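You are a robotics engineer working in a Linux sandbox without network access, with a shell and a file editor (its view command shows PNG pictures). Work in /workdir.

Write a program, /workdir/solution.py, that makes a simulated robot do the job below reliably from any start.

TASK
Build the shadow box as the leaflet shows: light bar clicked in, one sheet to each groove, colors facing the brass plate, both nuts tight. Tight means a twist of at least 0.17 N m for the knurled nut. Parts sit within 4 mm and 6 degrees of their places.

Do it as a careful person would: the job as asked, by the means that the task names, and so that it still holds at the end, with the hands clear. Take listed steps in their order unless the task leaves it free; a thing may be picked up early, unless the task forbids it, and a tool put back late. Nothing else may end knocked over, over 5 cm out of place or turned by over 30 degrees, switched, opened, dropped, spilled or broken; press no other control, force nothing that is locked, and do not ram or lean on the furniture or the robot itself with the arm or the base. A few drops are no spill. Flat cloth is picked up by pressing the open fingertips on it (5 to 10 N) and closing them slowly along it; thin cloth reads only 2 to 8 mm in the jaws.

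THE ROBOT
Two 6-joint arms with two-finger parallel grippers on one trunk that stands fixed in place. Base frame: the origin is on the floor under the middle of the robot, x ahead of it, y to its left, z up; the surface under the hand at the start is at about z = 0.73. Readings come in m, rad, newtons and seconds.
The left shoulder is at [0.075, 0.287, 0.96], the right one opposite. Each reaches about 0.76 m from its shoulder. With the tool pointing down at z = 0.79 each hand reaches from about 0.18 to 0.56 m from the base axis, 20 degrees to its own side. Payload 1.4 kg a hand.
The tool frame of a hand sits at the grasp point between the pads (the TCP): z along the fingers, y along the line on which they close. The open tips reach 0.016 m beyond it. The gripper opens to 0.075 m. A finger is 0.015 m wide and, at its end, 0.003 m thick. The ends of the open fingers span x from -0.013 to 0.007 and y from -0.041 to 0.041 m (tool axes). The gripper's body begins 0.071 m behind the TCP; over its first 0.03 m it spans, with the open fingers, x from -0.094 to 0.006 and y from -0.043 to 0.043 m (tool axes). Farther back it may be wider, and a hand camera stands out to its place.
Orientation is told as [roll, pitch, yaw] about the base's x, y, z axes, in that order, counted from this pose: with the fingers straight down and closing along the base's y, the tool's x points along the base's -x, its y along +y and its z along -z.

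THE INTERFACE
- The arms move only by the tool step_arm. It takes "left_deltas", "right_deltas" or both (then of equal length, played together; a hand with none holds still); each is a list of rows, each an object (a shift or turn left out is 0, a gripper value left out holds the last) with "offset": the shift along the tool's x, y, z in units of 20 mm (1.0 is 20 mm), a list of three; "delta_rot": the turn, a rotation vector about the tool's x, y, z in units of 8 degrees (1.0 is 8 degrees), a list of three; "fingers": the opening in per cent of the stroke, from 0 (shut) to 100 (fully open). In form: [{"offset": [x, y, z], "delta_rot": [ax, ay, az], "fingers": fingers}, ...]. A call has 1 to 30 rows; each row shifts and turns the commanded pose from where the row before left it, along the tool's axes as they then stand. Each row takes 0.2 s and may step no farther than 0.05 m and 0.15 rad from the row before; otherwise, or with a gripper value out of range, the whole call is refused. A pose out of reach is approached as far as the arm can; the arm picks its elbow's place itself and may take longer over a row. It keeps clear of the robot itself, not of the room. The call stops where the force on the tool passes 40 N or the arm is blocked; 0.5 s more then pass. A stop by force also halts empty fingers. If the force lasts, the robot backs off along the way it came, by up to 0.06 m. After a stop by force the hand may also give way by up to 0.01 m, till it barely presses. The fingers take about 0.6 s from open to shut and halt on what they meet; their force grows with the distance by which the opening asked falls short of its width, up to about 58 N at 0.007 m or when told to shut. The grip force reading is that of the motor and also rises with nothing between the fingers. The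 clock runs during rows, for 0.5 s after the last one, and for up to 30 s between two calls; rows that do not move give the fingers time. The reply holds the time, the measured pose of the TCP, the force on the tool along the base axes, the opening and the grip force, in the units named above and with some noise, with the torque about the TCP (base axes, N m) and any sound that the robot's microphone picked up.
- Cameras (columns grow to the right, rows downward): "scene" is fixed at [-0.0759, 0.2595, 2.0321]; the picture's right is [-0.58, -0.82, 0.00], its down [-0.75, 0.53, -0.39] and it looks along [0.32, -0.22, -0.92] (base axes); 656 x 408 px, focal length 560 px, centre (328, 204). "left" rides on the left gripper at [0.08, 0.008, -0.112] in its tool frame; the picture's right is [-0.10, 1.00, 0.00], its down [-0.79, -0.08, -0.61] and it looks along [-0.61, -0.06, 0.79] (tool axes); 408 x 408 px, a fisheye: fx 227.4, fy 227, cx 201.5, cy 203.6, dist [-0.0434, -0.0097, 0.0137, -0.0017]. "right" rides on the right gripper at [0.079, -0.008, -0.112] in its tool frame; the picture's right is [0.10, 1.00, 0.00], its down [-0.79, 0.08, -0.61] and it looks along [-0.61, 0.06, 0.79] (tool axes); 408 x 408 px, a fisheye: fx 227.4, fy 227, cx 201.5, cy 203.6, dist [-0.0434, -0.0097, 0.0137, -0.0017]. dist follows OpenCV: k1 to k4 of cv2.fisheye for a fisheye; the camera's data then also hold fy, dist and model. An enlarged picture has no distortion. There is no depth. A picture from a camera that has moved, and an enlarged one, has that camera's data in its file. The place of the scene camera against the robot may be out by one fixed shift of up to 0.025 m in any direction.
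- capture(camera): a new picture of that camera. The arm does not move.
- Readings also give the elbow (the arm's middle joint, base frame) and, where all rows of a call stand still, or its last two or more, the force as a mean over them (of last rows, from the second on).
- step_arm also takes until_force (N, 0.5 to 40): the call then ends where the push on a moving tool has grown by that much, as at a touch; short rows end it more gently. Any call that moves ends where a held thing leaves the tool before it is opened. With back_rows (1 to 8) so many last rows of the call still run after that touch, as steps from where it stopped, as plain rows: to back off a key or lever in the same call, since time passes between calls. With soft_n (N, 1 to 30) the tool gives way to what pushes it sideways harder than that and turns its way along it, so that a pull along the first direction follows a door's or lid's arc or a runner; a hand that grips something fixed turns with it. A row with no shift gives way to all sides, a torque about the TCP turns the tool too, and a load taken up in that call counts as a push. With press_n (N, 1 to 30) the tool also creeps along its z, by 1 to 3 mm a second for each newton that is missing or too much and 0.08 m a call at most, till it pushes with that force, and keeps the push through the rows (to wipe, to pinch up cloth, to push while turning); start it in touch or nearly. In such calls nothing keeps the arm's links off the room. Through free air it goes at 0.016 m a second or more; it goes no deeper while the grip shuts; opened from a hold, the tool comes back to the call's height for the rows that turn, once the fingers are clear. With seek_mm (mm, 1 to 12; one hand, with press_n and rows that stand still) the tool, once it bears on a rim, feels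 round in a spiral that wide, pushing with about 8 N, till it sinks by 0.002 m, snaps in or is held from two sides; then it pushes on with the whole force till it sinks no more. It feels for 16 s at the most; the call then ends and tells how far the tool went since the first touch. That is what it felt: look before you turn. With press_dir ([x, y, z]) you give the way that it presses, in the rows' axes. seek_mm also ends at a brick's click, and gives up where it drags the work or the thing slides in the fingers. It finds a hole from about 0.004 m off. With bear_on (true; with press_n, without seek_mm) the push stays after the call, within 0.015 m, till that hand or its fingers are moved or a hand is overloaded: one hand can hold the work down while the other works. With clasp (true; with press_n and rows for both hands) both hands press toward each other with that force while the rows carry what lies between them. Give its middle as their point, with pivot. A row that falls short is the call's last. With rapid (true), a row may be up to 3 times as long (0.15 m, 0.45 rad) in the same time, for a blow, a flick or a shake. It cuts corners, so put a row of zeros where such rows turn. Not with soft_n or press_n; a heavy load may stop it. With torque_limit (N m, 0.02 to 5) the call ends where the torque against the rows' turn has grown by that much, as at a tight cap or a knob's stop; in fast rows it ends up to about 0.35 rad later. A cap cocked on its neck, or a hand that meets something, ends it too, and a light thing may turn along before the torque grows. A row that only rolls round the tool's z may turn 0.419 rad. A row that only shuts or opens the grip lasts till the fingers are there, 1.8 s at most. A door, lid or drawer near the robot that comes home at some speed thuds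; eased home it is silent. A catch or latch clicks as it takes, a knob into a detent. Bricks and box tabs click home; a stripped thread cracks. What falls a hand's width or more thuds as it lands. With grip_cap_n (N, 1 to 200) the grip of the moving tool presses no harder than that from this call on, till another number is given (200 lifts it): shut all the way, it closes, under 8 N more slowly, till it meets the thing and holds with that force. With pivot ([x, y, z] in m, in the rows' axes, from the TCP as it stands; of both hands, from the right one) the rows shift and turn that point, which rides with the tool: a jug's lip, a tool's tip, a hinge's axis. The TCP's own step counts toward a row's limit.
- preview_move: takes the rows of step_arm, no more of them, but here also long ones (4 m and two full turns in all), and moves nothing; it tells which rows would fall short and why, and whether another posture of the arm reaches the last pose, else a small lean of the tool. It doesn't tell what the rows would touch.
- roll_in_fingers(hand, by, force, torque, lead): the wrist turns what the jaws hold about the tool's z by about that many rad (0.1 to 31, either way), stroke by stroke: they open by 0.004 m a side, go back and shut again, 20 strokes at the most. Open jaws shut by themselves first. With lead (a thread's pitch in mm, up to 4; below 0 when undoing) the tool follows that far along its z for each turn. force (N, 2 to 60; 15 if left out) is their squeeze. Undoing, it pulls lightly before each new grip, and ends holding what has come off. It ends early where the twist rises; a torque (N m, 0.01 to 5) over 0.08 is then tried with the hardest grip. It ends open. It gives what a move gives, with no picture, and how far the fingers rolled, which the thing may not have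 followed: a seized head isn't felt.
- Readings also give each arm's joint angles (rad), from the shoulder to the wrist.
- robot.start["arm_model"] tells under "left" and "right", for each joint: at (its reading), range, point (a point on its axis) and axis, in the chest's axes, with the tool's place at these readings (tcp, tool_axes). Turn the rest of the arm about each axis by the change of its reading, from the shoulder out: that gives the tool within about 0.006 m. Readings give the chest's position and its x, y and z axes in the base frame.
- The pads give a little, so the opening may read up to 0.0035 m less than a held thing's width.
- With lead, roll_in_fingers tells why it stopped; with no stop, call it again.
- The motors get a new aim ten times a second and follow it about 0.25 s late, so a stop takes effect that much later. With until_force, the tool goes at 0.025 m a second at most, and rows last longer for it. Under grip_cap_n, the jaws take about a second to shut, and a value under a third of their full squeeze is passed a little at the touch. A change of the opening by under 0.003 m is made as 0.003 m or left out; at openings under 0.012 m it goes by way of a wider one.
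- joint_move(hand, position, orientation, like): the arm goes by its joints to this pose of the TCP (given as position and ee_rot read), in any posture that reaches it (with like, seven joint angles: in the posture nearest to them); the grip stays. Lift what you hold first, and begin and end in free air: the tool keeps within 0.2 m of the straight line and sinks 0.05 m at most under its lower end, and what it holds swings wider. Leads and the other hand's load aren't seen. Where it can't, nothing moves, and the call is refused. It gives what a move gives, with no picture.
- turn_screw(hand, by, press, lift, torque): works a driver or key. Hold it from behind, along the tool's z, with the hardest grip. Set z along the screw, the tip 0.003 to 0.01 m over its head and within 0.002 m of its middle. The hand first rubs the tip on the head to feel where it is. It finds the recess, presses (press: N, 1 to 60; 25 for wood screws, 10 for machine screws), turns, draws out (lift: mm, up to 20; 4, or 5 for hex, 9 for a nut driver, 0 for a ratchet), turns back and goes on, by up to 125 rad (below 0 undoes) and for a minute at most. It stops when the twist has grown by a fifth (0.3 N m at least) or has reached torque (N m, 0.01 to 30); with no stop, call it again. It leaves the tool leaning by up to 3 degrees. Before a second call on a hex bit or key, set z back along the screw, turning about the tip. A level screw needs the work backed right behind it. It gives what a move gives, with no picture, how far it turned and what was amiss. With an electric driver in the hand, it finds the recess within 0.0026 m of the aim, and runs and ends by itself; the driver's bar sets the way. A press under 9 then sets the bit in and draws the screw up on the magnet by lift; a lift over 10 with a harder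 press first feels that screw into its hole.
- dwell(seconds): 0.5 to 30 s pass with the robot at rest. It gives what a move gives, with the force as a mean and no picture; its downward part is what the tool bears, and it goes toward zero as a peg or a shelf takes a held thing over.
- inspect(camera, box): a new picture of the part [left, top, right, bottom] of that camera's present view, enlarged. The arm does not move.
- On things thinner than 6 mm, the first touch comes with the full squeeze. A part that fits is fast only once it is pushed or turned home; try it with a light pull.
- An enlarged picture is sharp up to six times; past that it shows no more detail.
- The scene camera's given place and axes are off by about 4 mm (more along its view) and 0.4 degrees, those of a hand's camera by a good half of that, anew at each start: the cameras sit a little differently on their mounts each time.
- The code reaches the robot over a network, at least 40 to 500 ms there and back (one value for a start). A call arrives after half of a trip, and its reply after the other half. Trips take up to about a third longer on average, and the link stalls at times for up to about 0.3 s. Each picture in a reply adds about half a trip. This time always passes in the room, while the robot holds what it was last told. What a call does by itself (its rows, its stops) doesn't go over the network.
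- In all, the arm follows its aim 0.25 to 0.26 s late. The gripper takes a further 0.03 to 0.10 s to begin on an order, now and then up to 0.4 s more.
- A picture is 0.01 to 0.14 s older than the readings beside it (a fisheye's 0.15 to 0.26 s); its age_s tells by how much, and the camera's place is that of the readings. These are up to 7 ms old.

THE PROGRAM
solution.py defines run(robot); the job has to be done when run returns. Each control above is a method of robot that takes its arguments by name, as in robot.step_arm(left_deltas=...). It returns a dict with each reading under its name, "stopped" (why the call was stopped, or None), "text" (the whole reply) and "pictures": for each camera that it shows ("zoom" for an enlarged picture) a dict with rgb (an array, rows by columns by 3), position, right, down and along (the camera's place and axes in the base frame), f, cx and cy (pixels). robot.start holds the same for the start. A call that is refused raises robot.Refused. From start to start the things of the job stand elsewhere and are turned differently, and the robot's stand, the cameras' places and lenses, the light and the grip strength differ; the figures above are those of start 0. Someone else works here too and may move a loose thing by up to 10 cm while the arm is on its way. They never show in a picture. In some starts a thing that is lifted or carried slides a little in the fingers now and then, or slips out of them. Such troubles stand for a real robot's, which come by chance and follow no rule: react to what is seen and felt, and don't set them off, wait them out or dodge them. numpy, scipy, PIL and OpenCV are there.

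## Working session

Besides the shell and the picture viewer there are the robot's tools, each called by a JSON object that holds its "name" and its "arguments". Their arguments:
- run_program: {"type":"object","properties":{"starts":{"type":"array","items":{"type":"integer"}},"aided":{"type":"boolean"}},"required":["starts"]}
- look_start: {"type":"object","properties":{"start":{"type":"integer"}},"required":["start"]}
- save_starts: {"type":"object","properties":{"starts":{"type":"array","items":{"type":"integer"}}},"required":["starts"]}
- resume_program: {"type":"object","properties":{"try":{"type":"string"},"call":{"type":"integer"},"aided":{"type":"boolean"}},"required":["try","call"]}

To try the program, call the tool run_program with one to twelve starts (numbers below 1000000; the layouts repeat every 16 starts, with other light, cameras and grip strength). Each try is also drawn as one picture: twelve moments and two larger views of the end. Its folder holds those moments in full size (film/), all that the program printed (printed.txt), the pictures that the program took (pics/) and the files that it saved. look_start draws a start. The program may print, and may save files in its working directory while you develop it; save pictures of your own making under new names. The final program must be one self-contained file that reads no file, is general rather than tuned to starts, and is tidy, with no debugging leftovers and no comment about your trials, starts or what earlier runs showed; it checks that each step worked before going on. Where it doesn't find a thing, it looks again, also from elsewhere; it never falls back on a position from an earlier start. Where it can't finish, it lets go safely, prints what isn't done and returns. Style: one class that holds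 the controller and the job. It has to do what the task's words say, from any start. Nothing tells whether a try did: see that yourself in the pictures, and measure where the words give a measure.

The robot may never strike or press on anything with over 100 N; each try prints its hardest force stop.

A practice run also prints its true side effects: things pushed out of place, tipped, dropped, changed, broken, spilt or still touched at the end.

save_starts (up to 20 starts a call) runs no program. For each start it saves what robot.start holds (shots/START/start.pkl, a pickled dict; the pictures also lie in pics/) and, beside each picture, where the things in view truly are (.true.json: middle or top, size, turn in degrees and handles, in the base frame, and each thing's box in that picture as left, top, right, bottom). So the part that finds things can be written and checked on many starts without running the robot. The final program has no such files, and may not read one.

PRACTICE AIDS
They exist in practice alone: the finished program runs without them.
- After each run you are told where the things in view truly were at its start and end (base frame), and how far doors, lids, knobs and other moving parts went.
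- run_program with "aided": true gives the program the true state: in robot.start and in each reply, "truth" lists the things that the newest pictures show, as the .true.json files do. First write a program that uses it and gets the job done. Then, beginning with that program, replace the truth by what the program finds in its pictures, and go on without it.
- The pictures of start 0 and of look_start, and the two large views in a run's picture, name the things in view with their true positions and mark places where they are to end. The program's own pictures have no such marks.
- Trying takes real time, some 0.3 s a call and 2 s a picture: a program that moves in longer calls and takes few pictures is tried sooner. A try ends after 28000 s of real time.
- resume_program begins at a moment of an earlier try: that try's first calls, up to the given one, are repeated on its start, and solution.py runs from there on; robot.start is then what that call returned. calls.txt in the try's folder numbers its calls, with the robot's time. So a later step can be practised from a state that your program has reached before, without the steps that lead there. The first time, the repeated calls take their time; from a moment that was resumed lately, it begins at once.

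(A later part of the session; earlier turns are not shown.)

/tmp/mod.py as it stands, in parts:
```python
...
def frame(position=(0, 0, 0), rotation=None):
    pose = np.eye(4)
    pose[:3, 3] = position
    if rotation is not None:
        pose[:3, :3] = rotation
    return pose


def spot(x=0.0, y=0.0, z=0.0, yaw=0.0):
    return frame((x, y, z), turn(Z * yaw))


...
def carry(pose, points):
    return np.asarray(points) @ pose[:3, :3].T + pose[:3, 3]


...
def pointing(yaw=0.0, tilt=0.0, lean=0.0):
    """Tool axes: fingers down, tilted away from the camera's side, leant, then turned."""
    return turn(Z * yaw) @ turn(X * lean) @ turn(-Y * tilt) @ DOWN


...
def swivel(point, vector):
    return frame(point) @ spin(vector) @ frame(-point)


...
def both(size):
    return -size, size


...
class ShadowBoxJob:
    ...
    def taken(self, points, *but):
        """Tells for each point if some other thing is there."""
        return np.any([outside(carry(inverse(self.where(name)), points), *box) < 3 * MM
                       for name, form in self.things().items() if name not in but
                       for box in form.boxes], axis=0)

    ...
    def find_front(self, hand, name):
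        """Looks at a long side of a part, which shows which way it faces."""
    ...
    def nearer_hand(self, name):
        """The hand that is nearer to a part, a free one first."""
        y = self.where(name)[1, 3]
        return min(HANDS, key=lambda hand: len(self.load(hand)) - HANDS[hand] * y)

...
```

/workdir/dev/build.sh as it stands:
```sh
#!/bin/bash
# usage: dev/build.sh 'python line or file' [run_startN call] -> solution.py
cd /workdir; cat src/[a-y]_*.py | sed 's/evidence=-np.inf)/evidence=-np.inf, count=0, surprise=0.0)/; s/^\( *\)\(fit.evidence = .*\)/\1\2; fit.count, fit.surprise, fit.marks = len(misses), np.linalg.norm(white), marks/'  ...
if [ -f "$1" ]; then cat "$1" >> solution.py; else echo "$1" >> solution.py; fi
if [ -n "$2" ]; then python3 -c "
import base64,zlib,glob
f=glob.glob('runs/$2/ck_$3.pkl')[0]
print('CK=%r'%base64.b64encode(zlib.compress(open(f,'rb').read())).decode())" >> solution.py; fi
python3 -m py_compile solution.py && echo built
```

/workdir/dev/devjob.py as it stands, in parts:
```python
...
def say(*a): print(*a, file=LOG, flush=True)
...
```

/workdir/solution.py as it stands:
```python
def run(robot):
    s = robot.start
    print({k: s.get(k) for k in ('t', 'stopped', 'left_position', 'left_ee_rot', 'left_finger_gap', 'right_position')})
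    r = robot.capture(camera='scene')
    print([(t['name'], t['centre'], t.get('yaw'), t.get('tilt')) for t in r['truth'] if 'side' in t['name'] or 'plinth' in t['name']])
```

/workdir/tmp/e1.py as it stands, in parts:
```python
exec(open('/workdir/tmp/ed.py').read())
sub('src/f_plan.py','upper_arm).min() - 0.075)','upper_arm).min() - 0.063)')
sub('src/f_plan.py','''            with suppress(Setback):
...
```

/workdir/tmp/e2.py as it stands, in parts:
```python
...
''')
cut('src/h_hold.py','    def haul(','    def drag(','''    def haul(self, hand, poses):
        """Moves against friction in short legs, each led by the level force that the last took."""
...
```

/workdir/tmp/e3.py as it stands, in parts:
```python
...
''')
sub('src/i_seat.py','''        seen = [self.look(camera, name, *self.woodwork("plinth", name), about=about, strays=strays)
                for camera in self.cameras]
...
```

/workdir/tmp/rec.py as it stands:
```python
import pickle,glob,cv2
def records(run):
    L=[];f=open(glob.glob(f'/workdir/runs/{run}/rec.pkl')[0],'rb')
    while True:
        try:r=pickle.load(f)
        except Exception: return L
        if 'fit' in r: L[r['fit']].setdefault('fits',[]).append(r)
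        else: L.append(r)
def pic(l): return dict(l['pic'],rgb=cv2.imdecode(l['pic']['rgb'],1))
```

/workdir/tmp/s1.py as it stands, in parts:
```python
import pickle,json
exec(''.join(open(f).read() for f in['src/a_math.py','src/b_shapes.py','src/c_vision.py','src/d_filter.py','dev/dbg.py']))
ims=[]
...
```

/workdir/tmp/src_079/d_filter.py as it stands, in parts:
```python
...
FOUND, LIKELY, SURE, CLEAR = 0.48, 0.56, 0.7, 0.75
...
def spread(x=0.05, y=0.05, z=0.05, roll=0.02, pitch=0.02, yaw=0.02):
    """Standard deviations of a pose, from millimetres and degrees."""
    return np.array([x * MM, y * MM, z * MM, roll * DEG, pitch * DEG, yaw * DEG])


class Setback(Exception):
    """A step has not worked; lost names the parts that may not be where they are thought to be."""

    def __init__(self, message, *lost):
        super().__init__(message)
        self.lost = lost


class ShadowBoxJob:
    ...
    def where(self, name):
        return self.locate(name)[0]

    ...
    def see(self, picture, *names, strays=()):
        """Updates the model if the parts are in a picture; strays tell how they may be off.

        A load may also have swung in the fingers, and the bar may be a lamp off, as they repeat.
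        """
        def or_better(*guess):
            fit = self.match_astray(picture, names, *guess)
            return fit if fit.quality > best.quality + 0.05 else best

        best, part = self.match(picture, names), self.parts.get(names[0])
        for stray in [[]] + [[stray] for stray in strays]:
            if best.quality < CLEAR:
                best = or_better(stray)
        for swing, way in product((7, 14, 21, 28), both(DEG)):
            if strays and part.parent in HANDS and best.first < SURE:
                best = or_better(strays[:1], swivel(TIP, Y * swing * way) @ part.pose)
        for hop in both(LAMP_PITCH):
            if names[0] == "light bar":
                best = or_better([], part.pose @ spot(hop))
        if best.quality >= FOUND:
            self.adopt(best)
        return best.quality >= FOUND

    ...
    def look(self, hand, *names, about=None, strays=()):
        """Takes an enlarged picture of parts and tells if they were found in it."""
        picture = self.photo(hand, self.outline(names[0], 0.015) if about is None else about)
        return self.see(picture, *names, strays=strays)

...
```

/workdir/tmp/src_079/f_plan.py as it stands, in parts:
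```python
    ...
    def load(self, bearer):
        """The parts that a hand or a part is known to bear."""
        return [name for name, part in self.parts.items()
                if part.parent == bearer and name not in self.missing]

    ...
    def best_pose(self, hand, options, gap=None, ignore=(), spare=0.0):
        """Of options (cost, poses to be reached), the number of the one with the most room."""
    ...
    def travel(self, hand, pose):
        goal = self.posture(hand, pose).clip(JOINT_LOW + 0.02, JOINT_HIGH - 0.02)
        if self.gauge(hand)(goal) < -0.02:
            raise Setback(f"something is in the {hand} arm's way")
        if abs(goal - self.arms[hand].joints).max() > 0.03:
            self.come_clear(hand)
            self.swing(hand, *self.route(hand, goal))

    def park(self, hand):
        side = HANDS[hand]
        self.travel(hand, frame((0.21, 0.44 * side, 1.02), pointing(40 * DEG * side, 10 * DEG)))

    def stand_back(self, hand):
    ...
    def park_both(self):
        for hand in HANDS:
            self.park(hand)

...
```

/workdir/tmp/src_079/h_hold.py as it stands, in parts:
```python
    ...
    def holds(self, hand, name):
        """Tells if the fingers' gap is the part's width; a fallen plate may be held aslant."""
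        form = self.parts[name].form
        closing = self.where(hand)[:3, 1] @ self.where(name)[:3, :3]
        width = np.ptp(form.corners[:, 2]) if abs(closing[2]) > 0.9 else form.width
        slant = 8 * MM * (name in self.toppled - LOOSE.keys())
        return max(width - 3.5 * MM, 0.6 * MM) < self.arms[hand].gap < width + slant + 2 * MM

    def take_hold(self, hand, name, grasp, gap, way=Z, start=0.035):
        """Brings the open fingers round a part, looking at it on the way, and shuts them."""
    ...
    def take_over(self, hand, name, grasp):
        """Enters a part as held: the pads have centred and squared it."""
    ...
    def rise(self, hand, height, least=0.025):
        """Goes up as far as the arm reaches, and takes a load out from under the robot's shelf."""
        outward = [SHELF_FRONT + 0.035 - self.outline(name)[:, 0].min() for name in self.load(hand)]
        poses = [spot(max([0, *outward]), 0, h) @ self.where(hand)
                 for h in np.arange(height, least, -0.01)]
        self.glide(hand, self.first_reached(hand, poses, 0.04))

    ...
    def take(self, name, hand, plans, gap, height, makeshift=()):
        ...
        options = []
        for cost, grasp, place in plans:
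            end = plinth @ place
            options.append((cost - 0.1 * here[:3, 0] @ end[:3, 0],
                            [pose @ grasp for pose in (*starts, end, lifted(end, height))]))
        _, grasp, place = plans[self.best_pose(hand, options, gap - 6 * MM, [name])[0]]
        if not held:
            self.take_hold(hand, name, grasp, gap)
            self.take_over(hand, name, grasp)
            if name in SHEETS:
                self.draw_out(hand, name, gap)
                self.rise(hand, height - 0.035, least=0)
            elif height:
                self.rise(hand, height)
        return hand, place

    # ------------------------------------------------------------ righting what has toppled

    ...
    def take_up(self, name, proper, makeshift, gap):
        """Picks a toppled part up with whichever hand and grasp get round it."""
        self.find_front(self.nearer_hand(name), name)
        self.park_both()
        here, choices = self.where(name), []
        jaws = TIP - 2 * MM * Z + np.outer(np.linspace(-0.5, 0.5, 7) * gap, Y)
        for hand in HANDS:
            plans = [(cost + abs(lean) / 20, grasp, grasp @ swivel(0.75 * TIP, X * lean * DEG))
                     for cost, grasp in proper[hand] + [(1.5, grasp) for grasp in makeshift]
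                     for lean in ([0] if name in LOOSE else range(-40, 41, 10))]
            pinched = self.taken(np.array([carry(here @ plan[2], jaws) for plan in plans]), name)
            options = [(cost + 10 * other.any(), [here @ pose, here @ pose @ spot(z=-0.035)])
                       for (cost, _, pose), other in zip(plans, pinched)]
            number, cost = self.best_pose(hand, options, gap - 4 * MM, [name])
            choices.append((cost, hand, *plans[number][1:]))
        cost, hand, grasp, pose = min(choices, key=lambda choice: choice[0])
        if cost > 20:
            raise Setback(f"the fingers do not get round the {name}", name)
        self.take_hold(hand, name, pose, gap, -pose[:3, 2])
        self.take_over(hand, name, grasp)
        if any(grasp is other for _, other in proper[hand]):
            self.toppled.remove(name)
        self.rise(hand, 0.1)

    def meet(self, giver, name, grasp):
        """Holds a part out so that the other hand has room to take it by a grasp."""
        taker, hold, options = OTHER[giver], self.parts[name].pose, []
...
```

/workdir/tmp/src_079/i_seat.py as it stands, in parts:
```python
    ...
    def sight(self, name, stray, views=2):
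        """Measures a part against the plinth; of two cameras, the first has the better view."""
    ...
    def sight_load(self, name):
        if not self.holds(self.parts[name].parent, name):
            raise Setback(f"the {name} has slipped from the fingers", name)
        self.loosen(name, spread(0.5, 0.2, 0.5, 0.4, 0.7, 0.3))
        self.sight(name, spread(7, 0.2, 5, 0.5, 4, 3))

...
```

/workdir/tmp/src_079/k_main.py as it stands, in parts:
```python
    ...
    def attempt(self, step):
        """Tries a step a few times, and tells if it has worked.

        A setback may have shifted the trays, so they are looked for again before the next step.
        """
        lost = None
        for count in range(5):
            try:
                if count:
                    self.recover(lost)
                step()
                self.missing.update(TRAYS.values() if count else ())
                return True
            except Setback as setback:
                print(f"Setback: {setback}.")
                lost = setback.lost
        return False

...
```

```bash
cd /workdir && sed -n 1,165p src/b_shapes.py; sed -n 178,190p src/b_shapes.py
```

```text
# ---------------------------------------------------------------- shapes (millimetres)

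def solid(points, tone=0, edges=True):
    """A convex piece. Its tone tells if its outline is darker (-1) than what lies behind."""
    hull = ConvexHull(np.array(points, float) * MM, qhull_options="Qt")
    piece = SimpleNamespace(hulls=[hull], edges=[])
    for face, other in enumerate(hull.neighbors if edges else []):
        for k in np.flatnonzero(other > face):
            first, second = hull.equations[face, :3], hull.equations[other[k], :3]
            if first @ second < 0.9999:
                ends = hull.points[np.delete(hull.simplices[face], k)]
                piece.edges.append([*ends.ravel(), *first, *second, first @ second > 0.85, tone])
    return piece


def block(xs, ys, zs, **kind):
    return solid(list(product(xs, ys, zs)), **kind)


def ring(x, y, z, radius, count=24):
    angles = np.arange(count) * 2 * np.pi / count
    return [(x + radius * np.cos(a), y + radius * np.sin(a), z) for a in angles]


def rod(x, y, radius, low, high, count=24, **kind):
    return solid(ring(x, y, low, radius, count) + ring(x, y, high, radius, count), **kind)


def lines(points, normal, closed=True):
    """Edges that lie in a face: the rim of a slot, the border of a print."""
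    points = np.array(points, float) * MM
    pairs = list(zip(points, np.roll(points, -1, axis=0)))[:None if closed else -1]
    return SimpleNamespace(hulls=[], edges=[[*a, *b, *normal, *normal, False, 0] for a, b in pairs])


def rectangle(xs, ys, z):
    return lines([(xs[0], ys[0], z), (xs[1], ys[0], z), (xs[1], ys[1], z), (xs[0], ys[1], z)], Z)


def skin(hulls, spacing=9 * MM):
    """Points spread over the faces of convex pieces."""
    points = []
    for a, b, c in np.vstack([hull.points[hull.simplices] for hull in hulls]):
        count = int(1.5 * np.linalg.norm([b - a, c - b, a - c], axis=1).max() / spacing) + 1
        i, j = np.triu_indices(count + 1)
        points.append(a + np.outer(j, b - a) / count + np.outer(i, c - b) / count)
    points = np.vstack(points)
    spaced = points[np.unique(np.round(points / spacing), axis=0, return_index=True)[1]]
    return np.vstack([spaced] + [hull.points[hull.vertices] for hull in hulls])


def shape(*pieces, width=0, colour=None, fallen=()):
    """Edges to be seen, planes that hide, boxes to keep clear of, and the ways it may rest."""
    hulls = [hull for piece in pieces for hull in piece.hulls]
    corners = np.vstack([hull.points[hull.vertices] for hull in hulls])
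    along = Y if np.ptp(corners[:, 1]) > np.ptp(corners[:, 0]) + MM else X
    rests = [spin(along * angle * DEG) for angle in (0, *fallen)]
    rests = [frame(-carry(rest, corners.mean(0)) * (1, 1, 0) * (k > 0)
                   - Z * carry(rest, corners)[:, 2].min()) @ rest for k, rest in enumerate(rests)]
    return SimpleNamespace(edges=np.array([e for piece in pieces for e in piece.edges], float),
                           planes=[np.unique(hull.equations.round(7), axis=0) for hull in hulls],
                           boxes=np.array([(hull.min_bound, hull.max_bound) for hull in hulls]),
                           corners=corners, skin=skin(hulls), along=along, rests=rests,
                           width=width * MM, colour=colour)


def both(size):
    return -size, size


def plinth_shape():
    plate = [(x, -62.6, z) for x, z in ((-35, 6), (35, 6), (35, 20), (-35, 20))]
    pieces = [block(both(112), both(62), (0, 26), tone=-1),
              rectangle(both(60.4), (30.45, 39.55), 26), lines(plate, -Y)]
    for s in both(1):
        rings = [ring(s * 99, 0, z, radius, 16) for z, radius in ((25, 3), (164.5, 3), (167, 1.5))]
        pieces += [rectangle((s * 71, s * 85.5), both(50.25), 26), solid(np.vstack(rings))]
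    return shape(*pieces, width=22.5, colour=WALNUT)


def side_shape():
    body = block(both(7), both(50), (0, 132), tone=-1)
    body.edges = [e for e in body.edges if min(e[0], e[3]) < 0 or min(e[2], e[5]) < MM]
    teeth, grooves = [(7, -50, 132)], []
    for y in np.arange(-3, 4) * 14:
        teeth += [(7, y - 3.8, 132), (-1, y - 3.8, 132), (-1, y + 3.8, 132), (7, y + 3.8, 132)]
        wall = [(3.8, 132), (1.75, 123), (1.75, 17)]
        groove = [(7, y - w, z) for w, z in wall] + [(7, y + w, z) for w, z in wall[::-1]]
        grooves.append(lines(groove, X, closed=False))
    return shape(body, *grooves, lines(teeth + [(7, 50, 132)], Z, closed=False), width=14,
                 colour=WALNUT, fallen=both(30) + both(90) + both(106))


def bar_shape():
    places = (np.arange(8) - 3.5) * LAMP_PITCH / MM
    lamps = [rectangle((x - 2.63, x + 2.63), both(2.63), 18.2) for x in places]
    return shape(block(both(60), both(4.3), (0, 18)), *lamps, width=8.6, colour=WHITE, fallen=[90])


def lid_shape():
    holes = [lines(ring(x, 0, 12, 3.5, 12), Z) for x in both(99)]
    return shape(block(both(112), both(62), (0, 12), tone=-1), rod(0, 0, 11, 24, 36, edges=False),
                 *holes, width=22, colour=WALNUT)


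def nut_shape():
    return shape(rod(0, 0, 11.2, 4, 14), rod(0, 0, 6.5, 0, 5, 12),
                 lines(ring(0, 0, 14, 3.3, 12), Z), width=22.4, colour=BRASS, fallen=[90])


def tray_shape(sheet_racks, side_racks=()):
    pieces = []
    for s in both(1):
        for inset in (0, 3.8):
            pieces += [lines([(s * (130 - inset), y, 12) for y in both(152)], Z, closed=False),
                       lines([(x, s * (160 - inset), 12) for x in both(122)], Z, closed=False)]
        pieces += [block((s * 130, s * 126), both(160), (0, 12), edges=False),
                   block(both(130), (s * 160, s * 156), (0, 12), edges=False)]
        for x, y in sheet_racks:
            pieces.append(block((x - 55, x + 55), (y + s * 1.8, y + s * 8.2), (5, 24)))
        for x, y in side_racks:
            pieces.append(block((x + s * 8, x + s * 14.3), (y - 35, y + 35), (5, 21)))
    return shape(block(both(126), both(156), (0, 5), edges=False), *pieces, width=3.8)


@lru_cache(maxsize=None)
def hand_shape(gap):
    """Fingers, rails, motor and camera in the tool frame, for an opening in millimetres."""
    pieces = [block((-95, 8), both(44), (-95, -62), edges=False),
              rod(-44, 0, 30, -200, -93, 8, edges=False),
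              block((-14, 72), both(13), (-127, -116), edges=False)]
    sections = [(16, -4.5, 3), (-10, -30, 8), (-32, -52, 19), (-53, -97, 31), (-68, -97, 31)]
    for s, pair in product(both(1), zip(sections, sections[1:])):
        pieces.append(solid([(x, s * (gap / 2 + y), z) for z, back, thick in pair
                             for x in (back, 7) for y in (0, thick)], edges=False))
    for s, ends in product(both(1), FINGER_OUTLINE):
        pieces.append(lines([(x, s * (gap / 2 + y), z) for x, y, z in ends], X, closed=False))
    return shape(*pieces, block((72, 104), both(20), (-137, -105), edges=False))


def edge_pinches(half, highest, yaw=0):
    """Grasps of a plate by its faces, along its foot and its upright edges."""
    spots = [(s * (half - 12), z, 90 * s) for s in both(1) for z in np.linspace(12, highest, 4)]
    spots += [(x, 12, 180) for x in (12 - half, 0, half - 12)]
    return [spot(yaw=yaw) @ spot(x * MM, 0, z * MM) @ spin(Y * (angle + skew) * DEG)
            @ pinch(0 * Z, way)
            for x, z, angle in spots for skew in (-50, -25, 0, 25, 50) for way in (0, np.pi)]


def room_between(first, second, pose):
    """The least gap between two shapes, the second at a pose in the frame of the first."""
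    return min((carry(motion, form.skin) @ planes[:, :3].T + planes[:, 3]).max(1).min()
               for form, other, motion in ((second, first, pose), (first, second, inverse(pose)))
               for planes in other.planes)


FINGER_OUTLINE = [((7, 1, 15.1), (7, 2.6, 15.1)), ((7, 3.35, 12), (7, 6, -3)),
                  ((-4.1, 0, 16), (-19.9, 0, -3))]
LAMP_PITCH = 14.3 * MM
WALNUT, BRASS, WHITE, PAPER = (108, 79, 65), (220, 190, 80), (300, 295, 270), (200, 195, 185)
PAPER_RACKS = [(-38, y) for y in (-124, -62, 0, 62, 124)]
SIDE_RACKS = [(95, -75), (95, 75)]
WOOD_RACKS = [(0, 78), (0, 128)]
NUTS = {"left": "left nut", "right": "right nut"}
BASES = ["paper tray", "wood tray", "plinth"]
LOOSE = {"lid": LID, "light bar": BAR, "right nut": NUT, "left nut": NUT}
PAPER_TRAY, WOOD_TRAY = tray_shape(PAPER_RACKS, SIDE_RACKS), tray_shape(WOOD_RACKS)
TABLE, TRAY_FLOOR, LID_TOP, SHELF_FRONT = 0.73, 5 * MM, 152 * MM, 0.16
# The shelf that the arms stand on, and their shoulders.
TRUNK = shape(block((-300, SHELF_FRONT / MM), both(440), (790, 875)),
              *[rod(60, y, 55, 875, 1000, 8) for y in both(300)])
# Boxes to keep clear of: the robot's chest, and with it the table, the shelf and the robot's back.
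CHEST = [(-0.3, -0.12, 0), (0.07, 0.12, 2)]
FURNITURE = [CHEST, [(-1, -2, 0), (2, 2, TABLE)], TRUNK.boxes[0], [(-0.3, -0.2, 0), (0.02, 0.2, 2)]]
# The leaning leaflet as a flight of steps, measured from midway between the trays.
LEAFLET = np.array([[(0.225 + 0.035 * k, -0.33, 0), (0.5, 0.3, 0.8 + 0.067 * k)] for k in range(4)])
```

```bash
cd /workdir && python3 - <<'E'
import re
def sub(f, a, b):
    s = open(f).read(); assert s.count(a) == 1, (f, a, s.count(a)); open(f, 'w').write(s.replace(a, b))
sub('src/d_filter.py', '''        A load may also have swung in the fingers, and the bar may be a lamp off, as they repeat.
''', '''        A load may also have slid or swung in the fingers, and the bar may be a lamp off.
''')
sub('src/d_filter.py', '''        for swing, way in product((7, 14, 21, 28), both(DEG)):
            if strays and part.parent in HANDS and best.first < SURE:
                best = or_better(strays[:1], swivel(TIP, Y * swing * way) @ part.pose)
''', '''        if strays and part.parent in HANDS:
            slips = [part.pose @ spot(z=-depth * MM) for depth in (12, 24)]
            slips += [swivel(TIP, Y * swing * way) @ part.pose
                      for swing, way in product((7, 14, 21, 28), both(DEG))]
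            for pose in slips:
                if best.first < SURE:
                    best = or_better(strays[:1], pose)
''')
sub('src/d_filter.py', '''class Setback(Exception):''', '''SLIP = spread(7, 0.2, 5, 0.5, 4, 3)


class Setback(Exception):''')
sub('src/i_seat.py', "self.sight(name, spread(7, 0.2, 5, 0.5, 4, 3))", "self.sight(name, SLIP)")
sub('src/h_hold.py', '''            elif height:
                self.rise(hand, height)
''', '''            elif height:
                self.rise(hand, height)
            if part.form is SIDE:
                self.look(hand, name, strays=[(name, SLIP)])
''')
sub('src/f_plan.py', '''        side = HANDS[hand]
        self.travel(hand, frame((0.21, 0.44 * side, 1.02), pointing(40 * DEG * side, 10 * DEG)))
''', '''        side, (height, tilt) = HANDS[hand], (1.055, 15) if self.load(hand) else (1.02, 10)
        self.travel(hand, frame((0.21, 0.44 * side, height), pointing(40 * DEG * side, tilt * DEG)))
''')
s = open('src/h_hold.py').read()
a = s.index('        """Picks a toppled part up with whichever'); b = s.index('        self.take_over(hand, name, grasp)\n        if any(grasp is other')
s = s[:a] + '''        """Picks a toppled part up with whichever hand and grasp get round it.

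        The fingers may meet a plate aslant, and then reach the farther over its edge.
        """
        self.find_front(self.nearer_hand(name), name)
        self.park_both()
        here, choices = self.where(name), []
        for hand, lean in product(HANDS, [0] if name in LOOSE else range(-40, 41, 10)):
            depth = self.parts[name].form.width * np.sin(lean * DEG)
            slant = swivel(0.75 * TIP, X * lean * DEG) @ spot(0, depth / 2, abs(depth))
            opening = gap + 1.3 * abs(depth)
            jaws = TIP - 2 * MM * Z + np.outer(np.linspace(-0.5, 0.5, 7) * opening, Y)
            plans = proper[hand] + [(1.5, grasp) for grasp in makeshift]
            poses = [here @ grasp @ slant for _, grasp in plans]
            pinched = self.taken(np.array([carry(pose, jaws) for pose in poses]), name)
            options = [(cost + 10 * other.any(), [pose, pose @ spot(z=-0.035)])
                       for (cost, _), pose, other in zip(plans, poses, pinched)]
            number, cost = self.best_pose(hand, options, opening - 4 * MM, [name])
            grasp = plans[number][1]
            choices.append((cost + abs(lean) / 20, hand, grasp, grasp @ slant, opening))
        cost, hand, grasp, pose, opening = min(choices, key=lambda choice: choice[0])
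        if cost > 20:
            raise Setback(f"the fingers do not get round the {name}", name)
        self.take_hold(hand, name, pose, opening, -pose[:3, 2])
''' + s[b:]
open('src/h_hold.py', 'w').write(s)
sub('src/h_hold.py', "slant = 8 * MM * (name in self.toppled - LOOSE.keys())", "slant = (6 * MM + form.width) * (name in self.toppled - LOOSE.keys())")
E
ls runs | grep -E "^07[2-9]|^08" | tr '\n' ' '; ls runs/072_start137/*.pkl | head -30; cat tmp/s.sh; cat tmp/seg.sh
```

```text
072_start125 072_start135 072_start136 072_start137 072_start138 072_start139 073_start137 074_start137 075_start137 076_start137 077_start140 077_start141 077_start142 077_start143 078_start140 078_start143 078_start144 078_start145 078_start146 079_start147 079_start148 079_start149 079_start150 079_start151 079_start152 079_start153 079_start154 079_start155 079_start156 079_start157 079_start158 080_start153 080_start154 081_start154 082_start154 083_start154 084_start154 085_start154 runs/072_start137/ck_110.pkl
runs/072_start137/ck_150.pkl
runs/072_start137/ck_189.pkl
runs/072_start137/ck_311.pkl
runs/072_start137/ck_350.pkl
runs/072_start137/ck_418.pkl
runs/072_start137/ck_483.pkl
runs/072_start137/ck_556.pkl
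runs/072_start137/ck_71.pkl
runs/072_start137/ck_96.pkl
runs/072_start137/rec.pkl
#!/bin/bash
# s.sh RUN [pattern]: summary of a batch
for d in $(ls -dv /workdir/runs/$1_start*); do echo "--${d##*start}: $(grep '^==' $d/log.txt | grep -v recovery | tail -1 | cut -c4-) $(tail -1 $d/log.txt | cut -c1-12)"; grep -E "${2:-^!!|FAIL|NONE|step_arm: [^h]|thud|\?\?}" $d/log.txt | sed 's/  */ /g; s/; the commanded pose is now the measured one//; s/\[ /[/g' | cut -c1-${W:-130} | uniq | head -${N:-8}; done
#!/bin/bash
# seg.sh RUN_START from-regex to-regex filter-regex [width]
sed -n "/$2/,/$3/p" /workdir/runs/${1/_/_start}/log.txt | grep -E "$4" | sed 's/  */ /g; s/\[ /[/g; s/ \]/]/g; s/; the commanded pose is now the measured one//; s/ 0.00\/0//g; s/\b0\.\([0-9]\)/.\1/g' | cut -c1-${5:-150}
```

```bash
cd /workdir && dev/build.sh $'STOP=5\ndef body(j): j.recover(()); j.run()' 072_start137 350
```

```text
built
```

{"name": "resume_program", "arguments": {"try": "072_start137", "call": 350, "aided": true}}

```text
start 137: the program ran to its end; ended at 998 s after 291 calls; force stops 0; side effects: none; picture: runs/086_start137/film.png
truly, at the start (base frame, m): shadow box plinth middle [0.303, 0.01, 0.813], turned -6.0 degrees; grooved side middle [0.235, 0.195, 0.801], turned -90.0 degrees; grooved side middle [0.385, 0.195, 0.801], turned -90.0 degrees; rabbit paper-cut middle [0.312, 0.328, 0.791], turned -90.0 degrees; cat paper-cut middle [0.436, 0.328, 0.791], turned -90.0 degrees; squirrel paper-cut middle [0.188, 0.328, 0.791], turned -90.0 degrees; fir paper-cut middle [0.374, 0.328, 0.791], turned -90.0 degrees; moon paper-cut middle [0.249, 0.328, 0.791], turned -90.0 degrees; front pane middle [0.385, -0.288, 0.791], turned -90.0 degrees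; back board middle [0.435, -0.289, 0.791], turned -90.0 degrees; shadow box lid middle [0.222, -0.287, 0.753], turned -90.0 degrees; light bar middle [0.315, -0.265, 0.739], turned 87.0 degrees; knurled nut middle [0.431, -0.402, 0.742], turned -17.0 degrees; knurled nut middle [0.328, -0.389, 0.742], turned 90.0 degrees; woodwork tray middle [0.305, -0.288, 0.742], turned -90.0 degrees; paper-cut tray middle [0.31, 0.29, 0.742], turned -90.0 degrees
truly, at the end (base frame, m): shadow box plinth middle [0.28, 0.002, 0.813], turned -89.0 degrees; grooved side middle [0.279, 0.08, 0.805], turned -89.0 degrees; grooved side middle [0.281, -0.076, 0.805], turned 91.0 degrees; rabbit paper-cut middle [0.312, 0.328, 0.791], turned -90.0 degrees; cat paper-cut middle [0.436, 0.328, 0.791], turned -90.0 degrees; squirrel paper-cut middle [0.188, 0.328, 0.791], turned -90.0 degrees; fir paper-cut middle [0.374, 0.328, 0.791], turned -90.0 degrees; moon paper-cut middle [0.249, 0.328, 0.791], turned -90.0 degrees; front pane middle [0.385, -0.288, 0.791], turned -90.0 degrees; back board middle [0.435, -0.289, 0.791], turned -90.0 degrees; shadow box lid middle [0.222, -0.287, 0.753], turned -90.0 degrees; light bar middle [0.315, 0.002, 0.762], turned 91.0 degrees; knurled nut middle [0.431, -0.402, 0.742], turned -17.0 degrees; knurled nut middle [0.328, -0.389, 0.742], turned 90.0 degrees; paper-cut tray middle [0.31, 0.29, 0.742], turned -90.0 degrees; shadow box leaflet middle [0.591, 0.046, 0.863], turned -94.0 degrees
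Setback: the fingers have missed the right side.
The shadow box is built.
```

```bash
cd /workdir && grep -vE "^ move|off right|rel " runs/086_start137/log.txt | sed 's/  */ /g' | cut -c1-170 | head -90
```

```text
 truth#350 grooved side [375 23 759 1 109]
 truth#350 knurled nut [ 328 -389 742 90 0]
== before recovery (): checkpoint 350 t=0 cpu=1
 grip right 0.0 -> 0.0 (37 N)
 pick berth right right side False [0] q0.23 first 0.23 n493
 pick[19] right right side at [322. 17. 779.] -1 0.14 -0.10 0.20 -0.05 0.22 0.20 0.13 0.22 0.31 -0.50 0.76 0.33 0.11 0.05 0.13 0.23 0.24 0.79 0.40 0.24 -0.06 -0.94 -0.52 
 grip left 75.0 -> 75.0 (0 N)
 watch left True 0
 front[76] right side 2.0 153/0.50 -67/0.27
 grip right 41.7 -> 41.6 (0 N)
 see[77] right q0.75/0.72/0.81 n642 s0.9 right side [-3.3 -3.2 4.1] [ 0.27 -0.54 0.64] 
 see[78] right q0.81 n653 s1.6 right side [-0.1 -1.4 0.7] [-0.05 0.13 -0.02] 
 truth#443 grooved side [379 29 758 1 109]
 truth#444 grooved side [384 57 758 1 107]
 grip right 0.0 -> 0.0 (43 N)
 grip right 41.7 -> 42.1 (0 N)
!! right side: the fingers have missed the right side @fit_side>take_to>take>set_right>take_up>take_hold
== before recovery ('right side',): checkpoint 446 t=679 cpu=40
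 grip left 0.0 -> 0.0 (43 N)
 pick berth left right side False
 pick[111] left right side at [330. 63. 777.] 1 0.18 -0.01 0.03 -0.12 0.16 0.36 0.22 0.22 0.54 0.35 0.62 0.38 0.05 -0.08 -0.03 0.48 -0.40 0.62 0.63 0.16 0.18 0.05 0.68 0.
 grip left 75.0 -> 74.6 (0 N)
 watch left True -6
 front[154] right side 0.0 199/0.60 -75/0.26
 grip right 41.7 -> 42.1 (0 N)
 see[155] right q0.88 n693 s1.8 right side [-3.3 -2.2 0.3] [ 0.4 -0.11 0.09] 
 see[156] right q0.86 n699 s0.8 right side [ 0.1 -0.5 0.2] [-0.05 0.03 0.1 ] 
 truth#541 grooved side [399 89 781 35 119]
 grip right 0.0 -> 14.9 (55 N)
 truth#542 grooved side [401 92 786 44 120]
 truth#543 grooved side [398 88 871 46 121]
 truth#544 grooved side [ 377 7 1011 -178 66]
 grip left 26.0 -> 25.8 (0 N)
 see[157] left q0.54/0.43/0.43/0.61/0.59/0.41/0.64/0.61/0.62/0.56/0.52/0.53/0.67/0.40/0.46 n257 s1.7 right side [ 0.1 27. 0.7] [14.62 -0.12 -0.48] 
 see[158] left q0.59/0.60/0.60/0.61/0.63/0.70 n260 s1.5 right side [-1.7 -4.6 -1.1] [-2.63 0.57 -0.13] 
 see[159] left q0.59/0.59/0.65/0.65/0.73 n232 s1.5 right side [-18.8 -17.1 4. ] [-0.97 8.02 -0.07] 
 grip left 0.0 -> 14.2 (56 N)
 grip right 27.3 -> 27.4 (0 N)
 truth#557 grooved side [ 365 21 1107 -172 59]
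 truth#558 grooved side [205 437 990 -50 14]
 truth#560 grooved side [ 279 3 857 -179 2]
 see[160] left q0.62/0.62/0.62/0.62/0.60/0.20/0.62/0.61/0.39/0.34/0.41/0.25/0.38/0.24 n541 s1.7 right side [-0.2 -4.7 -0.1] [-2.02 0.08 -0.07]; plinth [ 0.5 -0.1 -0.3] [-
 truth#562 grooved side [ 276 4 827 -179 2]
 grip left 26.0 -> 26.6 (0 N)
 grip right 26.0 -> 27.4 (0 N)
 see[161] right q0.81 n256 s1.1 right side [ 4.5 -1.3 0.4] [-0.17 -0.07 -0.24] 
 see[162] right q0.77 n262 s1.3 right side [ 0.4 -0.2 -0. ] [-0.01 -0.16 0.02] 
 grip right 0.0 -> 13.4 (56 N)
 truth#576 grooved side [ 277 4 868 -180 0]
 see[163] right q0.80 n218 s0.8 right side [-0.7 -0.4 -0. ] [-0.11 0.35 -0.03] 
 truth#578 grooved side [281 -77 856 91 0]
 grip left 75.0 -> 74.6 (0 N)
 watch left True -75
 see[164] left q0.76 n1161 s2.3 right side [-2.5 2.4 3.2] [0.27 0.14 0.03]; plinth [ 1.2 -0.7 1.7] [-0.23 -0.16 -0.15] 0.76/880 0.85/281
 see[165] right q0.63/0.68 n478 s1.1 right side [ 0. 0.1 -0.1] [ 0.05 -0.02 0.08]; plinth [-0.4 -0.2 1.8] [-0.08 0.16 -0.09] 0.69/254 0.86/224
 truth#583 grooved side [281 -77 832 91 0]
 see[166] left q0.77 n1125 s1.3 right side [-0.8 0.3 0.5] [-0.06 0.26 0.08]; plinth [ 0.5 0.1 -0.1] [ 0. -0.02 -0.03] 0.77/870 0.80/255
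 see[167] right q0.64/0.64 n487 s1.0 right side [ 0.3 -0.1 -0.1] [-0. -0.11 0.02]; plinth [-0.2 0.1 0. ] [0.03 0.01 0.03] 0.65/256 0.85/231
 truth#587 grooved side [280 -76 816 91 0]
 truth#588 grooved side [281 -76 809 91 0]
 see[168] left q0.75 n1106 s1.7 right side [0.7 0.8 0.7] [ 0.02 -0.3 -0.04]; plinth [0.1 0.1 0.1] [0.06 0.02 0.02] 0.76/786 0.73/320
 see[169] right q0.69/0.69 n504 s1.2 right side [-0.1 -0.3 -0.3] [0. 0.03 0.01]; plinth [ 0.1 0.3 -0.3] [ 0.02 -0.07 -0.01] 0.69/204 0.81/300
 grip right 21.0 -> 21.4 (0 N)
 see[170] left q0.75/0.75/0.76/0.75 n1139 s0.5 right side [-0. -0.1 0.1] [-0.08 0.02 0.09]; plinth [0.2 0.1 0. ] [ 0.04 -0. 0. ] 0.76/857 0.76/282
== set in the right side: checkpoint 598 t=910 cpu=96
 grip left 0.0 -> 0.0 (43 N)
 pick berth left paper tray False
 pick[172] left paper tray at [317. 291. 730.] -90 0.77 ev 241
 grip right 0.0 -> 0.0 (38 N)
 pick berth right wood tray False
 pick[174] right wood tray at [ 309. -294. 730.] -91 0.80 ev 232
 grip left 26.0 -> 25.9 (0 N)
 see[175] left q0.71/0.70 n217 s1.5 left side [ 2.8 1.2 -1.4] [ 0.25 0.03 -0.45] 
 see[176] left q0.69/0.70 n198 s0.5 left side [-0.2 -0. -0.1] [ 0.02 0.04 -0.14] 
 grip left 0.0 -> 13.4 (56 N)
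 truth#619 grooved side [239 195 848 -90 0]
 see[177] left q0.67/0.67/0.67/0.67/0.66/0.67/0.67/0.57/0.46/0.46/0.42/0.51/0.32 n216 s1.8 left side [-0.4 0.1 0. ] [-0.12 0.28 0.26] 
 truth#621 grooved side [278 77 857 -89 0]
 grip right 75.0 -> 75.0 (0 N)
 watch right True 75
 see[178] right q0.44/0.77 n1244 s2.3 left side [ 2. -2.4 1.3] [-0.25 -0.16 -0.26]; plinth [-1.4 -1.5 0.4] [-0.15 0.17 0.33] 0.86/882 0.81/244 0.35/118
 see[179] left q0.61/0.62 n518 s1.4 left side [-0.5 -0.1 0.4] [0.04 0.17 0. ]; plinth [-0.8 0. 0.3] [0.05 0.04 0.02] 0.62/260 0.77/240 0.70/18
 truth#626 grooved side [278 80 830 -89 0]
 see[180] right q0.84 n1246 s2.5 left side [-0.9 0.5 -1.1] [ 0.16 0.49 -0.14]; plinth [-0.2 0.1 -0. ] [-0.01 -0.05 -0.04] 0.86/877 0.76/202 0.81/167
 see[181] left q0.57/0.56 n522 s1.7 left side [ 0.3 -0.2 0.2] [-0.09 -0.13 -0.01]; plinth [ 0.3 -0.3 0.4] [-0.1 -0.17 -0.06] 0.57/256 0.72/266 0.00/0
 off left side [-0.6 0.9 -0.2] [ 0.08 0.35 -0.15]
 truth#630 grooved side [279 80 816 -89 0]
 off left side [-0.7 -0.4 11. ] [-0.11 0.01 -0.15]
 truth#631 grooved side [279 80 809 -89 0]
 off left side [-0.4 0.2 4.2] [-0. -0. -0.14]
```

```bash
cd /workdir && grep -nE "move#(43[5-9]|44[0-6]|53[5-9]|54[0-4])" runs/086_start137/log.txt | sed 's/  */ /g' | cut -c1-170; python3 tmp/w.py 4 0.9 086_137=77:79 086_137=155:157
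```

```text
16: move#436 left rows 23 at [ 207 440 1021] lag [-3.2 0.4 1.1 0.2 0. 0. ] F [1.6 0.6 0.6] Tz 0.03 gap 75.0
18: move#439 right rows 32 at [378 -38 791] lag [-1.9 0.9 1.3 0.1 0.1 0.1] F [ 0.2 -0.5 0.9] Tz -0.04 gap 41.6
20: move#441 right rows 8 at [386 -32 773] lag [-0.3 -2. -1.4 -0.2 0.4 -0.2] F [-1.2 -0.9 1.9] Tz 0.08 gap 41.6
23: move#443 right rows 8 at [394 -18 756] lag [-0.5 -0.1 0. -0.1 0. -0. ] F [-1.6 -1. 1.2] Tz 0.05 gap 41.6
45: move#536 right rows 32 at [389 -11 787] lag [-3.1 -0.1 -0.5 0.1 0.3 0.5] F [ 0.7 -0.9 0.6] Tz 0.00 gap 42.1
47: move#538 right rows 7 at [393 1 776] lag [-0.9 0.4 -0.1 -0.1 -0. -0.1] F [-0.8 -1.1 0.9] Tz -0.01 gap 42.1
49: move#540 right rows 8 at [398 15 759] lag [-0.9 -0.1 -0.3 0.1 -0. -0.1] F [-1.4 -0.4 1.5] Tz 0.06 gap 42.1
53: move#542 right rows 1 at [427 37 801] lag [ 5. 4.2 9.8 2. -2. 0.5] F [-1.1 -0.6 1.4] Tz -0.04 gap 13.3
55: move#543 right rows 13 at [425 36 893] lag [-2.4 -1.9 -8.3 -0.9 1. -0.3] F [ 0.1 -0.7 -2. ] Tz 0.04 gap 13.1
57: move#544 right rows 27 at [ 371 -19 1064] lag [ 1.5 1.2 0.7 -0. -0. -0.1] F [ 0.4 0.2 -1.1] Tz -0.02 gap 13.1
```

View /workdir/tmp/m.png

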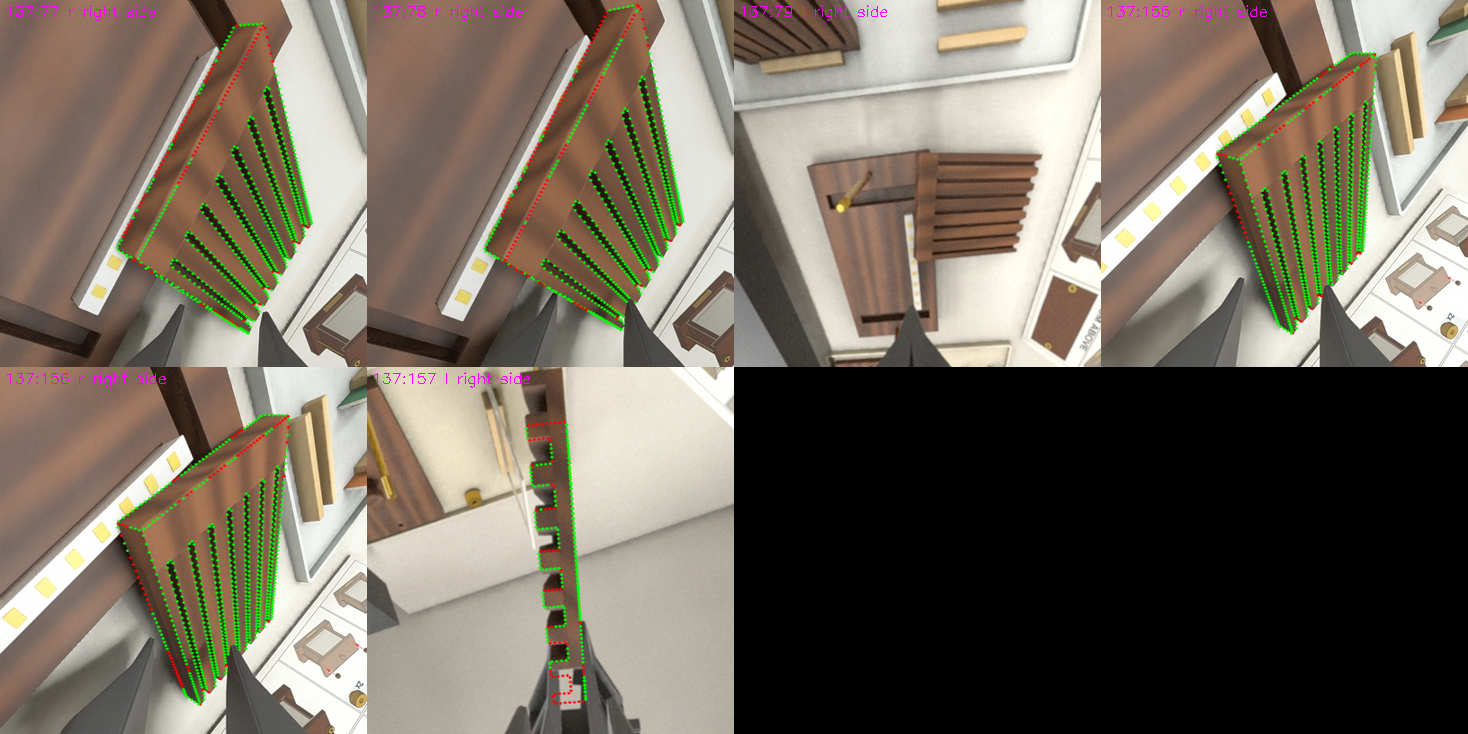

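```bash
cd /workdir && sed -i 's/for count in range(5):/for count in range(8):/' src/k_main.py && cat > dev/t_halt.py <<'E'

Plain = Dev
class Dev(Plain):
    def __init__(self, robot, ck=None):
        super().__init__(robot, ck)
        p = [t['centre'] for t in robot.start.get('truth', []) if 'plinth' in t['name']][0]
        r = np.random.default_rng(int(abs(p[1]) * 1e4))
        DROPS['right side'] = [0, int(r.integers(3, 7))]; say('forced', DROPS)
STOP = 4
E
dev/build.sh dev/t_halt.py
```

```text
built
```

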